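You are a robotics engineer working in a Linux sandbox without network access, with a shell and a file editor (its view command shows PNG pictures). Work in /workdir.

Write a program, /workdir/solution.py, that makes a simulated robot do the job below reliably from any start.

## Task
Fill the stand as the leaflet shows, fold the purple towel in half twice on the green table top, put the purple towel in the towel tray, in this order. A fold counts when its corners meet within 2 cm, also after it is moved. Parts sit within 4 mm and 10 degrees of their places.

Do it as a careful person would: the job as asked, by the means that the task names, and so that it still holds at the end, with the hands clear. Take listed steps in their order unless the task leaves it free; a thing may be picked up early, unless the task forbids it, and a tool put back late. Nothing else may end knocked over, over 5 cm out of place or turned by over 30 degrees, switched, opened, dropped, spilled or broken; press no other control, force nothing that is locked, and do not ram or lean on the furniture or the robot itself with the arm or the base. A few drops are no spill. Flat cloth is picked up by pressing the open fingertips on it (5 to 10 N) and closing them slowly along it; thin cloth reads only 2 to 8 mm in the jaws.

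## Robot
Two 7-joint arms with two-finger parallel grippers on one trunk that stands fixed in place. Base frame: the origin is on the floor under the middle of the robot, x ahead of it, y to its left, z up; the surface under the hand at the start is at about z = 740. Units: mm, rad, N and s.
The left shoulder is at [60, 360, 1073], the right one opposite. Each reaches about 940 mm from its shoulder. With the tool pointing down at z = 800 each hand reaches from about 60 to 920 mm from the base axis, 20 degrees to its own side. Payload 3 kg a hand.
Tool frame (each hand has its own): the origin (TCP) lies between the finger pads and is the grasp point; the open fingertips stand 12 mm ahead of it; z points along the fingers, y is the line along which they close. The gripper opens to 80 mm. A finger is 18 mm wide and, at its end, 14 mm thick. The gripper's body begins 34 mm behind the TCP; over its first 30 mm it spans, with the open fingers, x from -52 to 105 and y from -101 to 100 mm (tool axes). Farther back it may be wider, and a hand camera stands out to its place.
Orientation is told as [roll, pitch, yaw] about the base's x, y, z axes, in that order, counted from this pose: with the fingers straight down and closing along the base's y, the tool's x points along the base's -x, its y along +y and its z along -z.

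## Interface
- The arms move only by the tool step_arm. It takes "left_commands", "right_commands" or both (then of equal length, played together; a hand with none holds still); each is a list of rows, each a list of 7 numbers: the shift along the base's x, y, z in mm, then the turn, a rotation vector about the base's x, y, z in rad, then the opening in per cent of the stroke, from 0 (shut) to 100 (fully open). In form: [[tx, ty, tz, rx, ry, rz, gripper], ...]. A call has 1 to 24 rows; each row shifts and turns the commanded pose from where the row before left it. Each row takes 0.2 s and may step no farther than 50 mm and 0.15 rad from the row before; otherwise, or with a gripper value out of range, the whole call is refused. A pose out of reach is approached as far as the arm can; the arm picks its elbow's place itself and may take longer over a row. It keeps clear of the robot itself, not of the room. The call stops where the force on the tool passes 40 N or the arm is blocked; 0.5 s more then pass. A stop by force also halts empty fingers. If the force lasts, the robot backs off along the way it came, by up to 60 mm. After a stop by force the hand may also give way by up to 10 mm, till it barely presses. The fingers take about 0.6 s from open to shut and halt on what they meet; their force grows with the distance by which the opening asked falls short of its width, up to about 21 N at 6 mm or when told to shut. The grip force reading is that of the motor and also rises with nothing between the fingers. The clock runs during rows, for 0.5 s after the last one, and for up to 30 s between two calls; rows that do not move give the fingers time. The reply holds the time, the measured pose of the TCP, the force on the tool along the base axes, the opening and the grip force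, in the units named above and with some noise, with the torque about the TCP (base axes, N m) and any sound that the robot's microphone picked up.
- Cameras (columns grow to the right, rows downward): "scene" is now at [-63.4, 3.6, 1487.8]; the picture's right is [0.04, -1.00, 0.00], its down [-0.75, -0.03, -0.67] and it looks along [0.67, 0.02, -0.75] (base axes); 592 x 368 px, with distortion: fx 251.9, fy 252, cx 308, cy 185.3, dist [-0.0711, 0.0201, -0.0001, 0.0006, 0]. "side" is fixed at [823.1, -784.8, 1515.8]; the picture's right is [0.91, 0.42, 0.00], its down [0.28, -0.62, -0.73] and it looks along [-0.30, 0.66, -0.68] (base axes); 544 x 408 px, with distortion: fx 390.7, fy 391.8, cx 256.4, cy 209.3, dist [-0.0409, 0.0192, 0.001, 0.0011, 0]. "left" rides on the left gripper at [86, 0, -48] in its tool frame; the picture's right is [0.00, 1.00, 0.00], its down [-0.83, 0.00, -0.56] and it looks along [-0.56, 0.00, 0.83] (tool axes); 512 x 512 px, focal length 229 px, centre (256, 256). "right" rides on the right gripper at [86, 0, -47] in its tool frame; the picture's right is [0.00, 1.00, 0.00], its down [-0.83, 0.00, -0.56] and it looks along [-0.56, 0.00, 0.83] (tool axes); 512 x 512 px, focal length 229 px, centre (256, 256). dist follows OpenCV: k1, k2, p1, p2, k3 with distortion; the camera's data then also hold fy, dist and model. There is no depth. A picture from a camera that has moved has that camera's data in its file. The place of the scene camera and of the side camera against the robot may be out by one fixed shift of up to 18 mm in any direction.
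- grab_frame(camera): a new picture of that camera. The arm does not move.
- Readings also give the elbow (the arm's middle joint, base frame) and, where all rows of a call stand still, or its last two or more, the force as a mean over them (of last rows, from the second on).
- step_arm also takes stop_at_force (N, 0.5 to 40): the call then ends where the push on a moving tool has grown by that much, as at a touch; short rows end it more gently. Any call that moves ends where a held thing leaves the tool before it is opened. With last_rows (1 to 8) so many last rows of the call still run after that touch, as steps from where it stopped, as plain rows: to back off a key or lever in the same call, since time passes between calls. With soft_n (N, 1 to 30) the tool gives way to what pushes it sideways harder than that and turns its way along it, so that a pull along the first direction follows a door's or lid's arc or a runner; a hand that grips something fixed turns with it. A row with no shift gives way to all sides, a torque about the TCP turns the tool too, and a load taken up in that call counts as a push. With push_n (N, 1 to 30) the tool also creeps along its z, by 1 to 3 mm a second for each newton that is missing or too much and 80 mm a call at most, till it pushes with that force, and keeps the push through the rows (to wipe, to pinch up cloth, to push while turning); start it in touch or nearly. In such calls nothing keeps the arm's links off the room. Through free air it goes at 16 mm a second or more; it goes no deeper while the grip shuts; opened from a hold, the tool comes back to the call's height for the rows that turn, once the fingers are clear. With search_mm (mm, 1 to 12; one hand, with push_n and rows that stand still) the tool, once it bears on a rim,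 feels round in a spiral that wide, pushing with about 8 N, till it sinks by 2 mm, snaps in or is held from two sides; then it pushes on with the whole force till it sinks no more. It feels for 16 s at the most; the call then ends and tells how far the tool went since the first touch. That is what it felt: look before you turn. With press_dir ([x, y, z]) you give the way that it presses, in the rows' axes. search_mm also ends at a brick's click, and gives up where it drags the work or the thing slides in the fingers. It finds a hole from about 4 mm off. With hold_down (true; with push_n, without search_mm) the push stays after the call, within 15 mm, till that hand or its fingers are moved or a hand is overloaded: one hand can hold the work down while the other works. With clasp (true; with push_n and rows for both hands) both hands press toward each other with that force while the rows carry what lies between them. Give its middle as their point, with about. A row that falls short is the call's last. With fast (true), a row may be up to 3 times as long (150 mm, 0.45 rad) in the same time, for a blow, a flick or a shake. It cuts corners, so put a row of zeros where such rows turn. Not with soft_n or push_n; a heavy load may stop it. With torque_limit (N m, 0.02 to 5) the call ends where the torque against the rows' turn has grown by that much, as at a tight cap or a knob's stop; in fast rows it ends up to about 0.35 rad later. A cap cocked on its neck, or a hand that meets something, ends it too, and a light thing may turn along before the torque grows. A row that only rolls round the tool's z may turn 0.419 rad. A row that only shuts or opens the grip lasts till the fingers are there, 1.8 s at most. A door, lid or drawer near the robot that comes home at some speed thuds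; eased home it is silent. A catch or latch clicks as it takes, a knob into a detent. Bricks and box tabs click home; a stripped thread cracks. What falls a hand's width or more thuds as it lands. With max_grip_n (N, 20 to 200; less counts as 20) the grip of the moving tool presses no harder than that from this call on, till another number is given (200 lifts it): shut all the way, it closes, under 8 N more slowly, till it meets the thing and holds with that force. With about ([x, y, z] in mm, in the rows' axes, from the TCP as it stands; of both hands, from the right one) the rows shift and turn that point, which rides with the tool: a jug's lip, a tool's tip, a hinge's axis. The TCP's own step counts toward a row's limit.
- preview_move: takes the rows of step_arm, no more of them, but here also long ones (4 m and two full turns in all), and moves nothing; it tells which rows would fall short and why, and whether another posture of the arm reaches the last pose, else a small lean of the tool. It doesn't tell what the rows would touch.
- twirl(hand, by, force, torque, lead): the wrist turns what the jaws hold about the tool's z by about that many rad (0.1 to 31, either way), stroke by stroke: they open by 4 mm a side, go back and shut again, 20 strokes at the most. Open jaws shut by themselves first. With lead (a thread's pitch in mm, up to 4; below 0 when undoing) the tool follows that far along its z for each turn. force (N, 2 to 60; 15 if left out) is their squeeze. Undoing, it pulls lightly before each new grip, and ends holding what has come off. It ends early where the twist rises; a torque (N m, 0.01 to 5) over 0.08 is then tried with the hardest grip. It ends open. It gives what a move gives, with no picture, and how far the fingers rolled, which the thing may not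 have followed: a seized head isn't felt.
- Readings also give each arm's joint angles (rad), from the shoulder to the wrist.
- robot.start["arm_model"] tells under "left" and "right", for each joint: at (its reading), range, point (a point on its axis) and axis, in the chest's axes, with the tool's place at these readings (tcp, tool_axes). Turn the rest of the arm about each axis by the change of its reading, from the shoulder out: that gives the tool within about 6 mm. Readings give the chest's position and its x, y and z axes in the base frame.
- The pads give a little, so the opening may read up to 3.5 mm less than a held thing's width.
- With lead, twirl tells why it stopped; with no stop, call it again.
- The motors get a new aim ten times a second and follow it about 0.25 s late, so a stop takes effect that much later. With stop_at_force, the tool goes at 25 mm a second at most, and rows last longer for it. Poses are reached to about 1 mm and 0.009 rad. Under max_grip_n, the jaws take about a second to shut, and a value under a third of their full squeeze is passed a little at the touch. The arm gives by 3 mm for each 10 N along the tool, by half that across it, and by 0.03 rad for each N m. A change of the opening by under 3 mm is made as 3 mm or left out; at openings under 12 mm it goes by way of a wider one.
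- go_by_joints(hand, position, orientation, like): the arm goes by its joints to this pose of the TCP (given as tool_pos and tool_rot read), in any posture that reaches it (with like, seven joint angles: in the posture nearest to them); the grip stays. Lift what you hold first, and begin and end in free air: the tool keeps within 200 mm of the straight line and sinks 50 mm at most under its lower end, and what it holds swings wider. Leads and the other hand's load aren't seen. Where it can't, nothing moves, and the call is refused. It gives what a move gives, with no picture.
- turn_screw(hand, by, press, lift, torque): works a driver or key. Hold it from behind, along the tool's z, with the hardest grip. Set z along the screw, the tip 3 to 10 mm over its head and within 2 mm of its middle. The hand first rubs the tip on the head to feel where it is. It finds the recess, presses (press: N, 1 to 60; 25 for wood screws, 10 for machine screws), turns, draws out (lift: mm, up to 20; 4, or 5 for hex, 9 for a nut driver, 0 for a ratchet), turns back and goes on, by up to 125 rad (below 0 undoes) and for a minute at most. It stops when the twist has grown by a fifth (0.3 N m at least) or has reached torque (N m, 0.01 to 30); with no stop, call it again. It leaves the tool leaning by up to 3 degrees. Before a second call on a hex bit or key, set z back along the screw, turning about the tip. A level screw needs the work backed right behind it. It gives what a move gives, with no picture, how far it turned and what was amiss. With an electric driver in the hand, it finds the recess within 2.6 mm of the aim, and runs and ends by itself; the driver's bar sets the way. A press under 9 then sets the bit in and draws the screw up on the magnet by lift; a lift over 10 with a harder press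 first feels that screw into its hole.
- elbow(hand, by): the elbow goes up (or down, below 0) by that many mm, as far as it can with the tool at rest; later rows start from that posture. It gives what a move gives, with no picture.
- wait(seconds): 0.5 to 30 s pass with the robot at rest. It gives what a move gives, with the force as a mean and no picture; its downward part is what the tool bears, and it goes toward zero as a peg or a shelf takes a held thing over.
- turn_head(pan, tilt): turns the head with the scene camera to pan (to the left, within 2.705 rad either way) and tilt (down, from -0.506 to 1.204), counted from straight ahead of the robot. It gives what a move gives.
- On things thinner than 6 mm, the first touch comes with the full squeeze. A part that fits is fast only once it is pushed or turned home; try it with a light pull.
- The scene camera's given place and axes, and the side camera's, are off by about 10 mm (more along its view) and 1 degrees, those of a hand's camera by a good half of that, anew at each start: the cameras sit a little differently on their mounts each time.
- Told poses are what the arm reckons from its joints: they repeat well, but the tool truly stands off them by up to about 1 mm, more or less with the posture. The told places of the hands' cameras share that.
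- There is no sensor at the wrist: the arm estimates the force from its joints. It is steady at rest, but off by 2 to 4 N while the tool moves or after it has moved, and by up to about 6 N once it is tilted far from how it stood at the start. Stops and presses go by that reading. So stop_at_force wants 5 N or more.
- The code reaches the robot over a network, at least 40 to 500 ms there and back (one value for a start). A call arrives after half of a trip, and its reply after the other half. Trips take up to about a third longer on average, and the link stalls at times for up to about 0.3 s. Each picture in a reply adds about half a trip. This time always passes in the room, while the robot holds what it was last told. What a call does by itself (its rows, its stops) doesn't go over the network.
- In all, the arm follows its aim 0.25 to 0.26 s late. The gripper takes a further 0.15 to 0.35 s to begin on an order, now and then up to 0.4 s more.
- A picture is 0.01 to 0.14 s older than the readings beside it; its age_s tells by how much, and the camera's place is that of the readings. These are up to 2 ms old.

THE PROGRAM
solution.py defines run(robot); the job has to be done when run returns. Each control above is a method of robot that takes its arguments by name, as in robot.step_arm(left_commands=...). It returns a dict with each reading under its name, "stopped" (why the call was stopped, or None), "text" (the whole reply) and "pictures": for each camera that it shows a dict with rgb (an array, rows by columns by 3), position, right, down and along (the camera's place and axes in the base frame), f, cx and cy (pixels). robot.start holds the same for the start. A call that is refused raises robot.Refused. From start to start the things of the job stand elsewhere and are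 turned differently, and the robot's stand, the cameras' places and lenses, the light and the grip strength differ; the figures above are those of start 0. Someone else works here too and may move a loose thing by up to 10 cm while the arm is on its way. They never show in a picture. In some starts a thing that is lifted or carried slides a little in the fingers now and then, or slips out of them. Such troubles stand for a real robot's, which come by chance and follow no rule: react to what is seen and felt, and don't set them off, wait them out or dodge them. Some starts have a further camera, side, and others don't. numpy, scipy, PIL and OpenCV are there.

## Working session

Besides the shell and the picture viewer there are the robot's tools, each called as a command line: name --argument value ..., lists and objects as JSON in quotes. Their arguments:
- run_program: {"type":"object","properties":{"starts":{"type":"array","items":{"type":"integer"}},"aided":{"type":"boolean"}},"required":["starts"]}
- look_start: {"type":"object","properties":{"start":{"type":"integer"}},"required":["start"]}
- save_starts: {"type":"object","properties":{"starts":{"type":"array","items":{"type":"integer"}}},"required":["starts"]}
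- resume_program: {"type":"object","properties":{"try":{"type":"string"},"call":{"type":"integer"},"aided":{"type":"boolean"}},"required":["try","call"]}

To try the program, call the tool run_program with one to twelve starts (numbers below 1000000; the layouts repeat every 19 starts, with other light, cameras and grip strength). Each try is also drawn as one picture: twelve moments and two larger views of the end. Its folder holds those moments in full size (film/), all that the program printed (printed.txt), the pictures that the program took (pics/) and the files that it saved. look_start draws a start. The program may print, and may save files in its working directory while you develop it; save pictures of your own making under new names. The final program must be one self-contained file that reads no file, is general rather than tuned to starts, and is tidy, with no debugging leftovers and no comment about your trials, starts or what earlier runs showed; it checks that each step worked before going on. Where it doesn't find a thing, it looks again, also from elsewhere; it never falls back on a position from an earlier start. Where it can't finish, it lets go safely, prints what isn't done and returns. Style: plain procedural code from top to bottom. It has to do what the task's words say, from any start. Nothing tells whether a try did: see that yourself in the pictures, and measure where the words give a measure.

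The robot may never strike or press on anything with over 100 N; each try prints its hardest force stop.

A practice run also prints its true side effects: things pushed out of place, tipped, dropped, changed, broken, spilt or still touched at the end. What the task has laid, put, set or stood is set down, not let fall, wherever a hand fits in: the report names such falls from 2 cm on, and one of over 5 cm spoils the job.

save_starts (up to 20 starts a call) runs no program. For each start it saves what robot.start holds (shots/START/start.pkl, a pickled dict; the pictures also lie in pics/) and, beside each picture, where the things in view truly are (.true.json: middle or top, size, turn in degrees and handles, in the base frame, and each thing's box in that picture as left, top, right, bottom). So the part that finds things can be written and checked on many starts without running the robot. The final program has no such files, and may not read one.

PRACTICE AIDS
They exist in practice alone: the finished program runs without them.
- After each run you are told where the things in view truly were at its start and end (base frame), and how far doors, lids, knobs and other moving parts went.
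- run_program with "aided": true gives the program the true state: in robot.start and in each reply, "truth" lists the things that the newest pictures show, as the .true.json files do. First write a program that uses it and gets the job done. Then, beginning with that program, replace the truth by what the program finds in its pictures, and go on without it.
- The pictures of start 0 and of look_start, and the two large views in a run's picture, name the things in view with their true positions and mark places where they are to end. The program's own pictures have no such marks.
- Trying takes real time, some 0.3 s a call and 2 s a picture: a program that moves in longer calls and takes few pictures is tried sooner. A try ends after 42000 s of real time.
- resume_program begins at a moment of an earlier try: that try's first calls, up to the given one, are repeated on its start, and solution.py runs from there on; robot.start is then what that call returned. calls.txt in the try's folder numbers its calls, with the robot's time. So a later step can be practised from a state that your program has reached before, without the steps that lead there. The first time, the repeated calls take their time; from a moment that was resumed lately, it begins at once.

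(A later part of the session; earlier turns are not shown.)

```bash
cd /workdir && cat ct.py; echo ------; cat t8.py; echo ------; cat off.py; echo ------; cat hg.py; echo ------; cat fe.py; echo -----; cat f1w.py; echo ----; cat ev.py; echo ----; cat lg.sh
```

```text
from off import *
from scipy.spatial.distance import pdist
S=pickle.load(open('cs.pkl','rb'))
def top_tip(view, corner, sides, z, thr=0.08):
    chroma = np.log(np.maximum(view.rgb @ (0.5, -1.0, 0.5), 2))
    steps, tip = np.arange(-34, 12, 0.5), np.full(2, -14.0)
    for axis in (1, 0, 1, 0):
        spots = lattice(steps, tip[1 - axis] - np.arange(5, 15))[:, ::1 - 2 * axis]
        profile = np.nanmean(sample(view, chroma, at_height(corner + spots @ sides, z)).reshape(len(steps), -1), axis=1)
        drop = np.nan_to_num(profile[:-4] - profile[4:])
        first = np.argmax((drop[:-1] > thr) & (drop[:-1] >= drop[1:]))
        tip[axis] = steps[first + 2]
    return tip
def outer_tips(view,corner,sides,z):
    spots=lattice(*[np.arange(-30,25,0.5)]*2)
    spots=spots[sample(view,view.tone[...,:2].min(axis=2),at_height(corner+spots@sides,z))>0.2]
    return spots[np.argmax(spots@heading(np.radians([25,45,65])),axis=0)]
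for thr in (.05,.08,.12):
  E=[]
  for n,p in enumerate(S):
    if p['tag']!='top' or n==15: continue
    bot,_=new(); P=runpics(p['start'],'047'); views_of(bot,P[:2]); v=views_of(bot,[p])[0]
    z=TABLE+26+2*p['intray']; L=(p['C'][:,:2]-p['corner'][:2])@p['sides'].T
    t=top_tip(v,p['corner'][:2],p['sides'],z,thr); o=outer_tips(v,p['corner'][:2],p['sides'],TABLE+5+4*p['intray'])
    ray=v.origin-p['corner']; E.append(t-L[0])
    if thr==.08: print(n,p['start'],int(p['intray']),'angle',round(np.degrees(np.arctan2(np.linalg.norm(ray[:2]),ray[2]))),'err',t-L[0],'z',p['C'][0,2]-740,'outer',o.round().tolist(),'true',L[1:].round().tolist(),'meas',round(pdist(np.vstack([t,o])).max(),1),'MAX',round(pdist(L).max(),1))
  print(thr,np.median(E,axis=0),np.std(E,axis=0))
------
exec(open("off.py").read())
can_follow=lambda *a: True
got={}
def pinch(bot,picks,gap,*a): got['picks']=picks
def lay_layers(bot,scene,ways,*a): got['ways']=ways; return True
def finger_gap(*a): return 12
def travel(*a,**k): pass
def release(*a,**k): pass
def park(*a): pass
def look(*a): pass
def follow_furnishings(*a): pass
def tool_pose(bot,h): return got['picks'][h]
def holding(bot): return ['right']
def move(*a,**k): return True
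def take_hold(*a): return False
def take_corner(*a): return None
_cm=choose_mat
def choose_mat(scene,w,a,b,k):
    t=time.time()
    try: m=_cm(scene,w,a,b,k)
    except Unfinished: out.append('NOROOM'); raise
    got['mat']=m; P=obstacles(scene)[:,:2]; L=turned(P-m[:2],-m[2]); ln=(a+b)/2+(b-a)*L[:,0]/w
    out.append(f"({m[0]:.0f} {m[1]:.0f} {np.degrees(m[2]):.0f}) room {np.maximum(np.abs(L[:,0])-w/2,np.abs(L[:,1])-ln/2).min():.0f} {time.time()-t:.1f}s"); return m
def rect(place,size):
    c=np.array([(-1,-1),(1,-1),(1,1),(-1,1),(-1,-1)])*np.array(size)/2
    o=even_outline(placed(np.vstack([np.linspace(a,b,200) for a,b in zip(c,c[1:])]),place))
    return SimpleNamespace(place=np.array(place),size=np.array(size,float),outline=o,corners=[])
for i in range(19):
    bot,scene=true_scene(i); out=[f'{i} front {scene.table[0,0]:.0f}']
    for p in scene.parts: p.place,p.seated,p.lift=seat_of(scene,p),True,6.
    for f in (lambda: lay_by_diagonal(bot,scene,rect((500,0,0),(100,100))),*(lambda l=l: lay_by_edge(bot,scene,SimpleNamespace(lead=l,poses=0,inward=0)) for l in (-1,1))):
        try: f()
        except Unfinished: pass
    try:
      if fold_lengthwise(bot,scene,rect(got['mat'],(274,457))):
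        w=got['ways']; m=got['mat']; f=way_forward(w); out.append(f"{scene.flipper[0]} f1 {f[0]:.0f} r{abs(w['left'][0,5]):.1f}")
        if fold_crosswise(bot,scene,rect(m,STRIP)):
            if carry_to_tray(bot,scene,rect(np.r_[m[:2]+114*loose_sides(scene,rect(m,STRIP))[1],m[2]],PACKET)):
                w=got['ways']['right']; out.append(f"fwd {way_forward(got['ways'])[0]:.0f} reach {reach_margin('right',got['picks']['right']):.0f} yaws {got['picks']['right'][3]:.1f} {w[0,3]:.1f}")
            else: out.append('NO CARRY')
        else: out.append('NO F2')
      else: out.append('NO F1')
    except Unfinished: pass
    print(*out,sep=' | ')
------
import sys,time,glob
exec(''.join(open(f).read() for f in sorted(glob.glob('/workdir/src/p[0-9]*.py'))))
from dv import things,runpics,tile,pickle
np.set_printoptions(precision=1,suppress=True,linewidth=170)
NAMES={'beaker':'guest beaker','shampoo':'small shampoo bottle','bath foam':'small bath foam bottle','lotion':'small lotion bottle','soap':'guest soap'}
def new():
    return begin(SimpleNamespace(start={'left_finger_gap':80,'right_finger_gap':80}))
def views_of(bot,P):
    V=[]
    for v in P:
        h=v['hand']
        if 'reply' in v: bot.reply=v['reply']
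        else:
            p=v['pic']; r,d,a=(np.array(p[k]) for k in ('right','down','along')); A=np.c_[-.83*d-.56*a,r,-.56*d+.83*a]
            bot.reply={h+'_finger_gap':v.get('gap',80),h+'_tool_pos':p['position']-A@CAMERA_IN_TOOL,h+'_tool_rot':Rotation.from_matrix(A@TOOL_DOWN).as_euler('xyz'),h+'_joint angles':[0]*7}
        if v.get('mount') is not None: bot.mount_error[v['hand']]=v['mount']
        V.append(read_picture(bot,v['hand'],v['pic']))
    return V
def labelimg(v):
    C={GREEN:(60,110,60),WHITE:(255,255,255),WOOD:(140,90,40),PINK:(255,150,170),PURPLE:(140,0,200),ORANGE:(255,70,0),YELLOW:(255,255,0),BLUE:(0,60,255),GREY:(90,90,90)}
    im=np.zeros(v.colour.shape+(3,),np.uint8)
    for k,c in C.items(): im[v.colour==k]=c
    return im
def tplace(t): return np.r_[t['centre'][:2],np.radians(t['yaw'])]
def true_scene(i):
    bot,scene=new(); T=things(i); c=np.array(T['green table top']['top'][:2])
    scene.table=np.array([c-[360,690],c+[360,690]]); scene.stand.place=tplace(T['guest stand'])
    scene.tray.place=tplace(T['towel tray']) if 'towel tray' in T and 'centre' in T['towel tray'] else np.array([600,-450,-1.57])
    if 'guest stand leaflet' in T:
        p=tplace(T['guest stand leaflet']); p[2]+=np.pi/2; p[:2]-=96*heading(p[2]); scene.leaflet.place=p
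    else: scene.leaflet.place=np.array([scene.stand.place[0]+150,scene.stand.place[1]-100,0])
    for p in scene.parts: p.place=tplace(T[NAMES[p.name]])
    return bot,scene
------
from off import *
import re
run=sys.argv[1]; ims=[]
for i in sys.argv[2].split(','):
    L=open(f'runs/{run}_start{i}/log.txt').read().split('\n'); P=runpics(int(i),run); on=False
    for l in L:
        if '> carry' in l: on=True
        if '< carry' in l: on=False
        m=re.search(r' pic (\d+)',l)
        if on and m:
            p=P[int(m[1])]; t=[x for x in p['truth'] if x['name']=='purple towel']
            r=p['reply']; pos=np.array(r['right_tool_pos']); yaw=r['right_tool_rot'][2]
            if t:
                C=turned(np.array(t[0]['own_corners'],float)-pos,-yaw); C=C[np.argsort(C[:,1])]
                print(i,m[1],'gap',r['right_finger_gap'],'z',pos[2]-740,C.round().astype(int).tolist())
            im=np.clip(p['pic']['rgb'][250:512,100:412]*1.5,0,255).astype(np.uint8).copy(); cv2.putText(im,f"{i}:{m[1]}",(4,14),0,.5,(255,255,255)); ims.append(im)
tile(ims,5,'v/a.png')
------
# fe.py run starts : true corners round the folds, in the frame of the seen rectangle
import sys,re,numpy as np
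from scipy.spatial.distance import pdist
run=sys.argv[1]
for i in sys.argv[2].split(','):
    stage=None; C=None; hang=[]; pose=''
    for l in open(f'runs/{run}_start{i}/log.txt'):
        m=re.match(r'\[(\d+)\] (\d+)/\d+\s+(.*)',l)
        if not m: continue
        n,t,s=m.groups(); s=re.sub(r'\s+',' ',s)
        if re.match('> (fold_l|fold_c|carry)',s): stage=s.split()[1][:6]; hang=[]; gaps=[]; n0=n; stops=''
        if stage and s.startswith('. '):
            g=re.findall(r' g([\d.]+)',s); gaps+=['/'.join(g)] if g and float(g[-1])<25 else []
            if 'left the tool' in s: stops+=' LEFT'
        if s.startswith('TOWEL'):
            C=np.array(eval(s[6:s.index(']]')+2]),float); hang.append(C)
        if s.startswith('rect') and stage:
            v=[float(x) for x in re.findall(r'-?\d+\.?\d*(?:e[-+]\d+)?',s)]; a=v[2]; R=np.array([[np.cos(a),-np.sin(a)],[np.sin(a),np.cos(a)]])
            L=(C[:,:2]-v[:2])@R; o=np.argsort(-C[:,2],kind='stable')
            if stage=='fold_l':
                out=''
                for sg in (-1,1):
                    k=[j for j in o if L[j,1]*sg>0]
                    out+=f" {k} d={(np.abs(L[k[0]])-np.abs(L[k[-1]])).round().astype(int).tolist()}" if k else ' ?'
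            else:
                A=L*np.sign(L.mean(axis=0)); out=f" order {o.tolist()} along {A[o,1].round().astype(int).tolist()} across {A[o,0].round().astype(int).tolist()} z {(C[o,2]-740).astype(int).tolist()} MAX {pdist(C[:,:2]).max():.0f}"
            print(f"{i} [{n0}] {stage} {v[3]:.0f}x{v[4]:.0f} r{v[5]:.0f} g{gaps[0] if gaps else ''}>{gaps[-1] if gaps else ''}{stops}".replace('np.int64',''),out.replace('np.int64','').replace('(','').replace(')',''))
            stage=None
-----
from off import *
import re
run=sys.argv[1]; rows=[]
for i in sys.argv[2].split(','):
    L=open(f'runs/{run}_start{i}/log.txt').read().split('\n'); P=runpics(int(i),run); bot,scene=new(); views_of(bot,P[:2])
    k=[j for j,l in enumerate(L) if 'find_table' in l][-1]; scene.table=np.array(re.findall(r'-?\d+\.\d*',(L[k].split('find_table')[1]+L[k+1]))[:4],float).reshape(2,2)
    stage=False; pics=[]
    for l in L:
        if '> fold_l' in l: stage=True; pics=[]; picks=None
        if stage and '> pinch' in l: picks=l
        m=re.search(r' pic (\d+)',l)
        if m: pics.append(int(m[1]))
        if stage and 'TOWEL' in l:
            C=np.array(eval(l[l.index('[['):l.index(']]')+2]),float); stage=False
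            t=towel_shape(scene,views_of(bot,[P[j] for j in pics[-2:]]),TABLE+7)
            if t is None or abs(t.size[0]-136)>25 or abs(t.size[1]-453)>30: continue
            Lc=turned(C[:,:2]-t.place[:2],-t.place[2]); R=turned(rectangle_corners(t)-t.place[:2],-t.place[2]); out=f'{i} {t.size} r{raggedness(t):.0f}'
            for e,sg in enumerate((-1,1)):
                k=[j for j in np.argsort(-C[:,2],kind='stable') if Lc[j,1]*sg>0]
                if len(k)!=2: continue
                d=np.abs(Lc[k[0]])-np.abs(Lc[k[1]]); w=R[e,1,0]-R[e,0,0]
                out+=f' | d {d} w {w:.1f}'; rows.append((d[0],w))
            print(out)
rows=np.array(rows); print(np.polyfit(np.abs(rows[:,0]),rows[:,1],1)*10)
for r in rows[np.argsort(rows[:,0])]: print(r,end=' ')
----
# ev.py run starts : compact towel events
import sys,re
run=sys.argv[1]
for i in sys.argv[2].split(','):
    print('==',i); on=False; line=''; pic=None; tow=''; pics=[]
    for l in open(f'runs/{run}_start{i}/log.txt'):
        m=re.match(r'\[(\d+)\] (\d+)/\d+\s+(.*)',l)
        if not m: continue
        n,t,s=m.groups(); s=re.sub(r'\s+',' ',s)
        if s.startswith('> spread_towel'): on=True
        if s.startswith('pic'): pics.append(int(s.split()[1]))
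        if not on: continue
        if s.startswith('TOWEL'): tow=s
        if s.startswith('rect'):
            v=re.findall(r'-?\d+\.?\d*',s)
            line+=f"\n {t}s [{n}] p{pics[-1]} open {tow.split('open')[1].split()[0] if tow else '?'} {float(v[3]):.0f}x{float(v[4]):.0f} r{float(v[5]):.0f}:"
        elif s.startswith('= plan_edges'): line+=' E'+str(re.findall(r'worth=(-?[\d.]+)',s)[:3]).replace("'",'')
        elif s.startswith('> pinch'): line+=' P'+''.join(h[0] for h in re.findall(r'(left|right):',s))
        elif s.startswith('< take_hold'): line+='+' if 'True' in s else '-'
        elif s.startswith('> trail'): line+=' trail'
        elif s.startswith('> take_corner'): line+=' corner'
        elif s.startswith('< take_trailing_tip'): line+=' tip'+('+' if 'True' in s else '-')
        elif s.startswith('> lay_between'): line+=' LAY'+s.split()[-2]
        elif s.startswith('> fold_l'): line+=' FOLD1'
        elif s.startswith('> fold_c'): line+=' FOLD2'
        elif s.startswith('> carry'): line+=' CARRY'
        elif s.startswith('= note_place'): line+=' MOVED'
        elif s.startswith('preview'): line+=' pv'
        elif 'STOP' in s:
            w=s.split('STOP')[1]; line+=' !'+('left' if 'left the tool' in w else 'touch' if 'as asked' in w or 'grown' in w or 'stop_at' in w else re.sub(r'stopped in row \d+ ','',w)[:45])
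    print(line)
----
#!/bin/sh
# lg.sh run start pattern-from [n]
f=runs/$1_start$2/log.txt
awk -v p="$3" 'index($0,p){on=1} on' $f | sed -e 's/  */ /g' -e 's/stopped in row \([0-9]*\) ([a-z ]*): /r\1 /' -e "s/'//g" | cut -c1-${5:-170} | head -${4:-60}
```

```bash
cd /workdir && cp -r src src_ctx12a && time python3 t8.py; python3 hg.py 047 100,101,102,104,105,106,107,108,112,113,115,117 2>&1 | cut -c1-200; ls runs | grep 047
```

```text
0 front 355 | (546 -3 0) room 36 0.2s | (546 -18 0) room 36 0.2s | (546 -18 0) room 36 0.2s | (495 -24 0) room 46 2.0s | r f1 -1 r0.5 | fwd 1 reach 62 yaws 0.0 -1.3
1 front 205 | (561 90 35) room 19 0.3s | (465 114 -15) room 25 0.3s | (465 114 -15) room 25 0.3s | (594 15 30) room 43 1.7s | r f1 -1 r0.5 | fwd -1 reach 64 yaws 0.5 1.2
2 front 355 | (546 0 0) room 68 0.2s | (546 0 0) room 51 0.2s | (546 0 0) room 51 0.2s | (510 -33 0) room 86 3.0s | r f1 -1 r0.5 | fwd 1 reach 60 yaws 0.0 -2.0
3 front 305 | (496 0 0) room 99 0.1s | (496 0 0) room 69 0.1s | (496 0 0) room 69 0.1s | (484 -15 0) room 98 2.9s | r f1 -1 r0.5 | fwd 1 reach 62 yaws 0.0 -1.6
4 front 305 | (496 0 0) room 65 0.1s | (496 0 0) room 43 0.1s | (496 0 0) room 43 0.1s | (475 -9 0) room 56 4.1s | r f1 -1 r0.5 | fwd 1 reach 62 yaws 0.0 -1.9
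5 front 405 | (596 0 0) room 38 0.2s | (557 -9 0) room 15 0.6s | (557 -9 0) room 15 0.6s | (518 39 0) room 36 2.3s | l f1 -1 r0.5 | fwd 1 reach 211 yaws 0.0 2.0
6 front 355 | (531 174 0) room 36 0.2s | (546 168 0) room 36 0.2s | (546 168 0) room 36 0.2s | (624 162 0) room 38 1.1s | l f1 -1 r0.5 | fwd 1 reach 144 yaws 0.0 1.1
7 front 255 | (467 -18 15) room 14 1.9s | (437 -21 0) room 16 0.3s | (437 -21 0) room 16 0.3s | (401 -21 15) room 21 4.3s | r f1 -1 r0.5 | fwd -1 reach 147 yaws 0.3 1.9
8 front 305 | (496 0 0) room 37 0.2s | (481 -48 0) room 47 0.6s | (481 -48 0) room 47 0.6s | (484 -15 0) room 41 1.5s | r f1 -1 r0.5 | fwd 1 reach 62 yaws 0.0 -1.4
9 front 305 | (496 0 0) room 40 0.2s | (496 0 0) room 38 0.2s | (496 0 0) room 38 0.1s | (466 3 0) room 37 3.2s | l f1 -1 r0.5 | fwd 1 reach 153 yaws 0.0 1.5
10 front 205 | (438 18 0) room 2 0.4s | (453 -3 -5) room 18 0.2s | (453 -3 -5) room 18 0.2s | (459 24 30) room 43 0.3s | r f1 -1 r0.5 | fwd -1 reach 125 yaws 0.5 1.4
11 front 205 | (444 126 -10) room 26 0.6s | (468 123 0) room 25 0.3s | (468 123 0) room 25 0.3s | (423 129 -25) room 28 0.8s | l f1 -1 r0.5 | fwd -1 reach 106 yaws -0.4 -1.5
12 front 355 | (528 -57 0) room 33 0.2s | (534 -30 5) room 24 0.8s | (534 -30 5) room 24 0.7s | (537 -51 20) room 36 7.1s | r f1 -1 r0.5 | fwd 1 reach 115 yaws 0.3 -1.5
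13 front 255 | (467 0 0) room 63 0.2s | (455 -6 0) room 57 0.2s | (455 -6 0) room 57 0.2s | (446 0 0) room 56 0.3s | r f1 -1 r0.5 | fwd -1 reach 71 yaws 0.0 1.3
14 front 305 | (496 0 0) room 93 0.1s | (496 0 0) room 62 0.1s | (496 0 0) room 62 0.2s | (484 -15 0) room 79 2.7s | r f1 -1 r0.5 | fwd 1 reach 62 yaws 0.0 -1.6
15 front 305 | (496 0 0) room 75 0.1s | (496 -6 0) room 49 0.2s | (496 -6 0) room 49 0.2s | (484 -15 0) room 72 3.1s | r f1 -1 r0.5 | fwd 1 reach 62 yaws 0.0 -1.3
16 front 305 | (496 0 0) room 91 0.2s | (496 0 0) room 91 0.2s | (496 0 0) room 91 0.2s | (484 -15 0) room 98 3.8s | r f1 -1 r0.5 | fwd 1 reach 62 yaws 0.0 -1.6
17 front 305 | (460 -33 0) room 16 0.2s | (514 -54 -10) room 18 0.3s | (514 -54 -10) room 18 0.2s | (451 -6 0) room 35 0.3s | r f1 -1 r0.5 | fwd -1 reach 73 yaws 0.0 1.4
18 front 355 | (531 -39 0) room 35 0.1s | (546 -75 0) room 35 0.2s | (546 -75 0) room 35 0.1s | (486 -45 0) room 36 0.9s | r f1 -1 r0.5 | fwd 1 reach 84 yaws 0.0 -1.8
100 52 gap 12.0 z 240.0 [[50, -21, -10], [46, -20, 9], [30, -14, -20], [44, 16, 32]]
100 77 gap 12.2 z 240.20000000000005 [[33, -22, -13], [46, -19, -2], [55, -11, 8], [46, 14, 34]]
102 72 gap 13.3 z 238.10000000000002 [[42, -33, 28], [35, 17, -14], [51, 19, 11], [42, 26, -4]]
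104 82 gap 12.6 z 240.20000000000005 [[40, -23, 30], [47, -20, -9], [41, -17, -17], [33, -4, 36]]
105 78 gap 15.8 z 238.5 [[45, 1, 34], [39, 16, -8], [34, 21, -10], [44, 23, 12]]
105 99 gap 13.2 z 238.60000000000002 [[30, -20, 33], [29, 7, 27], [23, 12, -37], [28, 30, -5]]
107 54 gap 15.4 z 238.0 [[40, 6, -13], [38, 8, 34], [49, 15, -11], [47, 17, -4]]
107 74 gap 15.1 z 238.60000000000002 [[42, 7, -13], [48, 16, -10], [38, 18, 28], [48, 19, -4]]
108 55 gap 16.0 z 237.39999999999998 [[33, -46, 19], [34, 15, -20], [34, 24, 7], [42, 24, -2]]
108 79 gap 12.6 z 238.60000000000002 [[53, -22, 35], [54, 17, -1], [44, 24, 1], [0, 32, -45]]
112 49 gap 14.8 z 238.60000000000002 [[40, 1, 34], [38, 5, -14], [48, 13, -12], [40, 19, -4]]
112 72 gap 14.5 z 239.39999999999998 [[45, -6, 32], [33, 13, -16], [35, 23, -3], [41, 25, -11]]
113 75 gap 15.0 z 238.20000000000005 [[30, 0, 40], [40, 17, -15], [40, 23, 0], [45, 29, -15]]
047_start100
047_start101
047_start102
047_start104
047_start105
047_start106
047_start107
047_start108
047_start112
047_start113
047_start115
047_start117
real	1m4.167s
user	1m2.917s
sys	0m1.212s
```

```bash
cd /workdir && python3 ct.py 2>&1 | cut -c1-220; python3 fe.py 047 100,102,104,105,107,108,112,113,115 | cut -c1-190
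```

```text
/workdir/ct.py:9: RuntimeWarning: Mean of empty slice
  profile = np.nanmean(sample(view, chroma, at_height(corner + spots @ sides, z)).reshape(len(steps), -1), axis=1)
0.05 [ 0. -0.] [2.4 4.8]
0 100 0 angle 28 err [ 0.7 -0.7] z 27.0 outer [[4.0, 4.0], [4.0, 4.0], [2.0, 4.0]] true [[5.0, -1.0], [3.0, 4.0], [-17.0, -5.0]] meas 14.4 MAX 21.6
4 100 1 angle 38 err [-2.6  1.4] z 26.0 outer [[-1.0, 4.0], [-2.0, 6.0], [-2.0, 6.0]] true [[2.0, -0.0], [-1.0, 5.0], [-10.0, -10.0]] meas 9.6 MAX 18.0
8 100 0 angle 29 err [0.8 1. ] z 24.0 outer [[4.0, -2.0], [3.0, -1.0], [-1.0, 2.0]] true [[6.0, 1.0], [0.0, 2.0], [-11.0, -0.0]] meas 10.6 MAX 17.1
12 100 1 angle 38 err [-2.   0.9] z 27.0 outer [[3.0, -6.0], [-2.0, 3.0], [-3.0, 4.0]] true [[6.0, -1.0], [-3.0, -12.0], [-1.0, 2.0]] meas 11.7 MAX 14.4
16 102 0 angle 37 err [0.7 1.1] z 20.0 outer [[0.0, -1.0], [0.0, 0.0], [0.0, 0.0]] true [[3.0, 0.0], [3.0, 1.0], [-11.0, 2.0]] meas 10.7 MAX 18.2
18 102 1 angle 28 err [0.2 0.9] z 23.0 outer [[-2.0, 3.0], [-3.0, 4.0], [-4.0, 4.0]] true [[3.0, 1.0], [-1.0, 5.0], [-8.0, -5.0]] meas 15.5 MAX 16.1
20 104 0 angle 27 err [-0.4  0.1] z 26.0 outer [[0.0, 0.0], [-0.0, 2.0], [-0.0, 2.0]] true [[3.0, -1.0], [2.0, 2.0], [-3.0, -7.0]] meas 11.1 MAX 12.7
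24 104 1 angle 35 err [ 0.6 -0.5] z 25.0 outer [[10.0, -12.0], [-0.0, 3.0], [-2.0, 4.0]] true [[-5.0, -0.0], [-2.0, 4.0], [8.0, -12.0]] meas 27.4 MAX 27.0
28 105 0 angle 36 err [ 0.  -1.1] z 24.0 outer [[-2.0, -8.0], [-8.0, 4.0], [-9.0, 5.0]] true [[3.0, 1.0], [-6.0, 7.0], [-5.0, -5.0]] meas 14.8 MAX 12.2
30 105 1 angle 29 err [-0.2  0.6] z 25.0 outer [[2.0, -3.0], [1.0, -2.0], [1.0, -2.0]] true [[4.0, -0.0], [-5.0, 4.0], [-1.0, -10.0]] meas 2.0 MAX 14.3
33 105 0 angle 36 err [-0.4  4.1] z 24.0 outer [[2.0, 3.0], [2.0, 4.0], [2.0, 4.0]] true [[1.0, 4.0], [4.0, 4.0], [-15.0, -2.0]] meas 13.0 MAX 20.0
35 105 1 angle 29 err [0.  0.6] z 24.0 outer [[0.0, 0.0], [-0.0, 2.0], [-2.0, 2.0]] true [[0.0, 5.0], [2.0, 6.0], [-15.0, -1.0]] meas 12.6 MAX 18.4
37 107 0 angle 28 err [-1.1 -0.1] z 24.0 outer [[6.0, 0.0], [4.0, 2.0], [4.0, 2.0]] true [[5.0, 2.0], [7.0, 3.0], [-6.0, -5.0]] meas 9.7 MAX 14.9
39 107 1 angle 28 err [-1.2  0.1] z 25.0 outer [[2.0, 4.0], [1.0, 4.0], [1.0, 4.0]] true [[2.0, 3.0], [3.0, 6.0], [0.0, -10.0]] meas 11.3 MAX 16.0
43 107 0 angle 28 err [ 0.4 -0.9] z 24.0 outer [[2.0, 1.0], [2.0, 2.0], [0.0, 2.0]] true [[5.0, 4.0], [4.0, 4.0], [-4.0, -2.0]] meas 6.2 MAX 11.3
45 107 1 angle 28 err [-0.6 -1.6] z 25.0 outer [[-1.0, -2.0], [-2.0, -2.0], [-3.0, -1.0]] true [[2.0, 1.0], [-2.0, -0.0], [-5.0, -13.0]] meas 4.7 MAX 14.9
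49 108 0 angle 28 err [-0.2  1.1] z 26.0 outer [[3.0, -1.0], [3.0, -1.0], [2.0, 0.0]] true [[-2.0, 4.0], [5.0, 2.0], [-11.0, 0.0]] meas 13.7 MAX 19.0
50 108 1 angle 38 err [-2.7  1.6] z 29.0 outer [[-0.0, 4.0], [-1.0, 4.0], [-2.0, 4.0]] true [[-7.0, 7.0], [2.0, 6.0], [-13.0, 1.0]] meas 17.5 MAX 23.2
52 108 0 angle 28 err [-0.5  0.6] z 26.0 outer [[6.0, -2.0], [5.0, -1.0], [4.0, -0.0]] true [[-1.0, 5.0], [7.0, 0.0], [-5.0, -7.0]] meas 5.5 MAX 14.4
54 108 1 angle 38 err [-3.7 -0.9] z 30.0 outer [[0.0, 3.0], [-0.0, 4.0], [-2.0, 4.0]] true [[-5.0, 8.0], [-1.0, 3.0], [-54.0, -34.0]] meas 9.5 MAX 64.8
57 112 0 angle 29 err [0.7 1.1] z 24.0 outer [[4.0, 0.0], [3.0, 1.0], [2.0, 2.0]] true [[3.0, 2.0], [5.0, 2.0], [-9.0, -2.0]] meas 10.5 MAX 14.9
59 112 1 angle 29 err [0.4 0.9] z 26.0 outer [[2.0, -2.0], [2.0, -2.0], [0.0, -1.0]] true [[-1.0, 4.0], [2.0, 3.0], [-4.0, -6.0]] meas 4.0 MAX 10.8
63 112 0 angle 29 err [0.3 1.5] z 28.0 outer [[3.0, 0.0], [3.0, 0.0], [2.0, 1.0]] true [[-3.0, 4.0], [5.0, 2.0], [-9.0, 2.0]] meas 12.5 MAX 16.2
65 112 1 angle 29 err [1.5 1.6] z 24.0 outer [[2.0, -0.0], [2.0, 0.0], [1.0, 1.0]] true [[-4.0, 5.0], [3.0, 5.0], [-5.0, -6.0]] meas 11.1 MAX 17.1
69 113 0 angle 26 err [0.7 0.1] z 23.0 outer [[6.0, 3.0], [4.0, 4.0], [4.0, 4.0]] true [[-1.0, 3.0], [7.0, 5.0], [-7.0, -4.0]] meas 13.5 MAX 16.4
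72 113 1 angle 26 err [-0.5 -0.3] z 27.0 outer [[6.0, -3.0], [6.0, -3.0], [5.0, -2.0]] true [[-0.0, 3.0], [7.0, 3.0], [-0.0, -9.0]] meas 16.5 MAX 18.8
0.08 [-0.1  0.6] [1.2 1.1]
0.12 [-0.1  0.9] [3.  5.6]
100 [168] fold_l 136x458 r17 g5.0/4.6>4.6/4.6  [2, 3] d=[19, 10] [1, 0] d=[4, -12]
100 [181] fold_c 137x230 r10 g8.5>7.0  order [0, 1, 2, 3] along [103, 110, 115, 106] across [62, 69, 67, 47] z [27, 8, 3, 3] MAX 22
100 [205] carry_ 141x229 r8 g17.4>11.2  order [0, 1, 2, 3] along [108, 110, 115, 100] across [60, 68, 66, 57] z [26, 14, 7, 7] MAX 18
100 [300] fold_l 137x455 r10 g7.2/7.6>4.0/4.0  [1, 0] d=[12, 3] [2, 3] d=[5, -5]
100 [313] fold_c 140x228 r9 g13.7>12.8  order [3, 2, 1, 0] along [101, 111, 113, 110] across [66, 72, 66, 55] z [24, 11, 7, 3] MAX 17
100 [337] carry_ 141x228 r10 g13.9>11.4  order [3, 2, 0, 1] along [108, 109, 98, 112] across [67, 73, 64, 66] z [27, 16, 7, 7] MAX 14
102 [193] fold_l 135x458 r15 g8.0/8.4>3.8/4.5  [2, 3] d=[5, -10] [1, 0] d=[12, 8]
102 [206] fold_c 138x244 r20 g7.3>4.5  order [3, 2, 1, 0] along [-92, 116, 120, 112] across [52, 61, 69, 58] z [29, 17, 7, 3] MAX 213
102 [292] fold_l 137x450 r14 g7.7/8.0>4.2/4.2  [0, 1] d=[3, -3] [3, 2] d=[12, 0]
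102 [305] fold_c 138x226 r11 g12.6>7.3  order [1, 0, 3, 2] along [98, 109, 111, 111] across [66, 68, 67, 54] z [20, 16, 10, 3] MAX 18
102 [326] carry_ 141x230 r11 g15.0>12.6  order [1, 0, 3, 2] along [100, 112, 116, 106] across [68, 70, 66, 59] z [23, 18, 13, 7] MAX 16
104 [306] fold_l 137x461 r18 g4.8/5.4>4.8/4.8  [2, 3] d=[5, 11] [1, 0] d=[10, -14]
104 [319] fold_c 139x229 r10 g8.1>6.9  order [0, 1, 2, 3] along [104, 109, 113, 103] across [58, 69, 67, 63] z [26, 12, 6, 3] MAX 13
104 [343] carry_ 141x231 r14 g18.3>12.6  order [0, 1, 2, 3] along [107, 112, 116, 100] across [48, 61, 64, 74] z [25, 15, 7, 7] MAX 27
105 [284] fold_l 135x457 r16 g2.9/8.4>2.7/4.2  [2, 3] d=[7, -13] [1, 0] d=[-1, 12]
105 [297] fold_c 138x229 r7 g7.8>6.7  order [3, 2, 1, 0] along [109, 112, 118, 106] across [60, 68, 59, 59] z [24, 20, 8, 3] MAX 12
105 [318] carry_ 139x232 r7 g16.6>15.1  order [3, 2, 1, 0] along [109, 112, 116, 102] across [65, 70, 60, 65] z [25, 19, 8, 7] MAX 14
105 [409] fold_l 137x451 r18 g8.0/4.2>2.7/4.0  [2, 3] d=[9, -6] [1, 0] d=[18, 9]
105 [422] fold_c 138x225 r5 g9.2>6.5  order [3, 2, 1, 0] along [97, 113, 113, 107] across [60, 66, 69, 50] z [24, 14, 7, 3] MAX 20
105 [443] carry_ 141x227 r12 g15.1>12.4  order [3, 2, 1, 0] along [100, 115, 116, 109] across [60, 67, 68, 51] z [24, 19, 11, 7] MAX 18
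107 [237] fold_l 137x456 r13 g4.5/3.8>4.3/3.4  [2, 3] d=[4, -8] [1, 0] d=[12, 9]
107 [250] fold_c 136x230 r11 g8.8>6.8  order [3, 2, 1, 0] along [104, 113, 114, 106] across [66, 69, 70, 58] z [24, 18, 8, 3] MAX 15
107 [271] carry_ 141x230 r9 g16.8>15.1  order [3, 2, 1, 0] along [104, 114, 117, 101] across [66, 69, 69, 67] z [25, 20, 10, 7] MAX 16
107 [341] fold_l 138x457 r13 g4.5/8.5>4.2/4.2  [2, 3] d=[3, -8] [1, 0] d=[8, 5]
107 [354] fold_c 139x228 r7 g8.4>6.6  order [3, 2, 1, 0] along [107, 114, 113, 108] across [67, 71, 70, 61] z [24, 15, 9, 3] MAX 11
107 [375] carry_ 140x229 r7 g15.8>14.8  order [3, 2, 1, 0] along [107, 112, 111, 98] across [62, 67, 64, 61] z [25, 15, 8, 7] MAX 15
108 [191] fold_l 136x457 r7 g14.0/13.7>4.5/2.5 LEFT  [2, 3] d=[6, -2] [1, 0] d=[15, 1]
108 [207] fold_c 137x230 r11 g11.8>7.6  order [3, 2, 1, 0] along [96, 115, 112, 111] across [64, 63, 70, 54] z [26, 16, 12, 3] MAX 19
108 [226] carry_ 139x228 r8 g17.4>15.4  order [3, 2, 1, 0] along [95, 117, 116, 111] across [67, 59, 67, 53] z [29, 19, 13, 7] MAX 23
108 [378] fold_l 135x460 r13 g8.1/5.0>4.8/4.8  [3, 2] d=[-3, -9] [0, 1] d=[12, 8]
108 [391] fold_c 139x231 r8 g9.0>6.7  order [2, 3, 0, 1] along [105, 116, 112, 104] across [70, 65, 73, 61] z [26, 17, 8, 3] MAX 14
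108 [412] carry_ 142x227 r8 g17.6>12.3  order [2, 3, 0, 1] along [105, 117, 113, 75] across [69, 61, 66, 13] z [30, 16, 7, 7] MAX 65
112 [164] fold_l 137x456 r18 g6.8/8.0>3.8/3.0  [2, 3] d=[0, -4] [1, 0] d=[13, 5]
112 [177] fold_c 136x229 r11 g7.0>6.2  order [3, 2, 1, 0] along [100, 112, 112, 108] across [66, 68, 70, 55] z [24, 16, 7, 3] MAX 15
112 [198] carry_ 140x229 r10 g16.2>14.5  order [3, 2, 1, 0] along [105, 115, 114, 105] across [67, 65, 68, 62] z [26, 15, 8, 7] MAX 11
112 [324] fold_l 137x455 r15 g4.2/4.0>4.0/3.5  [2, 3] d=[4, -5] [1, 0] d=[13, 1]
112 [337] fold_c 137x228 r12 g10.0>7.2  order [3, 2, 1, 0] along [97, 113, 112, 112] across [63, 62, 70, 56] z [28, 15, 10, 3] MAX 16
112 [358] carry_ 140x230 r10 g16.5>14.2  order [3, 2, 1, 0] along [99, 116, 115, 105] across [64, 63, 70, 61] z [24, 23, 13, 7] MAX 17
113 [199] fold_l 262x446 r29 g4.2/7.7>4.0 LEFT  [3, 2] d=[9, -3] [0, 1] d=[-6, -1]
113 [317] fold_l 262x447 r23 g4.0/0.0>4.0  [3, 2] d=[6, -3] [1, 0] d=[15, 1]
113 [347] fold_l 137x461 r14 g6.6/7.7>4.2/4.0  [2, 3] d=[9, -9] [1, 0] d=[12, 10]
113 [360] fold_c 140x230 r13 g9.0>5.9  order [3, 2, 1, 0] along [106, 114, 116, 107] across [60, 64, 73, 59] z [23, 15, 10, 3] MAX 16
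113 [383] carry_ 142x231 r11 g16.5>14.5  order [3, 2, 1, 0] along [105, 115, 114, 103] across [58, 67, 74, 67] z [27, 20, 8, 7] MAX 19
115 [194] fold_l 272x450 r11 g>  [2, 3] d=[18, 1] [1, 0] d=[11, -12]
115 [206] fold_l 273x450 r10 g>  [2, 3] d=[17, 1] [1, 0] d=[10, -12]
115 [217] fold_l 273x450 r10 g>  [2, 3] d=[17, 1] [1, 0] d=[10, -12]
115 [228] fold_l 273x450 r10 g>  [2, 3] d=[17, 1] [1, 0] d=[10, -12]
115 [239] fold_l 273x450 r10 g>  [2, 3] d=[17, 1] [1, 0] d=[10, -12]
115 [250] fold_l 273x450 r10 g>  [2, 3] d=[17, 1] [1, 0] d=[10, -12]
115 [261] fold_l 273x450 r10 g>  [2, 3] d=[17, 1] [1, 0] d=[10, -12]
115 [272] fold_l 273x450 r10 g>  [2, 3] d=[17, 1] [1, 0] d=[10, -12]
115 [283] fold_l 273x450 r10 g>  [2, 3] d=[17, 1] [1, 0] d=[10, -12]
115 [294] fold_l 273x450 r10 g>  [2, 3] d=[17, 1] [1, 0] d=[10, -12]
115 [305] fold_l 273x450 r10 g>  [2, 3] d=[17, 1] [1, 0] d=[10, -12]
115 [316] fold_l 273x450 r10 g>  [2, 3] d=[17, 1] [1, 0] d=[10, -12]
115 [327] fold_l 273x450 r10 g>  [2, 3] d=[17, 1] [1, 0] d=[11, -12]
115 [338] fold_l 273x450 r10 g>  [2, 3] d=[17, 1] [1, 0] d=[10, -12]
115 [349] fold_l 273x450 r10 g>  [2, 3] d=[17, 1] [1, 0] d=[10, -12]
115 [360] fold_l 273x450 r10 g>  [2, 3] d=[17, 1] [1, 0] d=[11, -12]
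115 [371] fold_l 273x450 r10 g>  [2, 3] d=[17, 1] [1, 0] d=[10, -12]
115 [382] fold_l 273x450 r10 g>  [2, 3] d=[17, 1] [1, 0] d=[11, -12]
115 [393] fold_l 273x450 r10 g>  [2, 3] d=[17, 1] [1, 0] d=[10, -12]
115 [404] fold_l 273x450 r10 g>  [2, 3] d=[17, 1] [1, 0] d=[10, -12]
115 [415] fold_l 273x450 r10 g>  [2, 3] d=[17, 1] [1, 0] d=[10, -12]
115 [426] fold_l 273x450 r10 g>  [2, 3] d=[17, 1] [1, 0] d=[10, -12]
115 [437] fold_l 273x450 r11 g>  [2, 3] d=[17, 1] [1, 0] d=[11, -12]
115 [448] fold_l 273x450 r11 g>  [2, 3] d=[17, 1] [1, 0] d=[11, -12]
```

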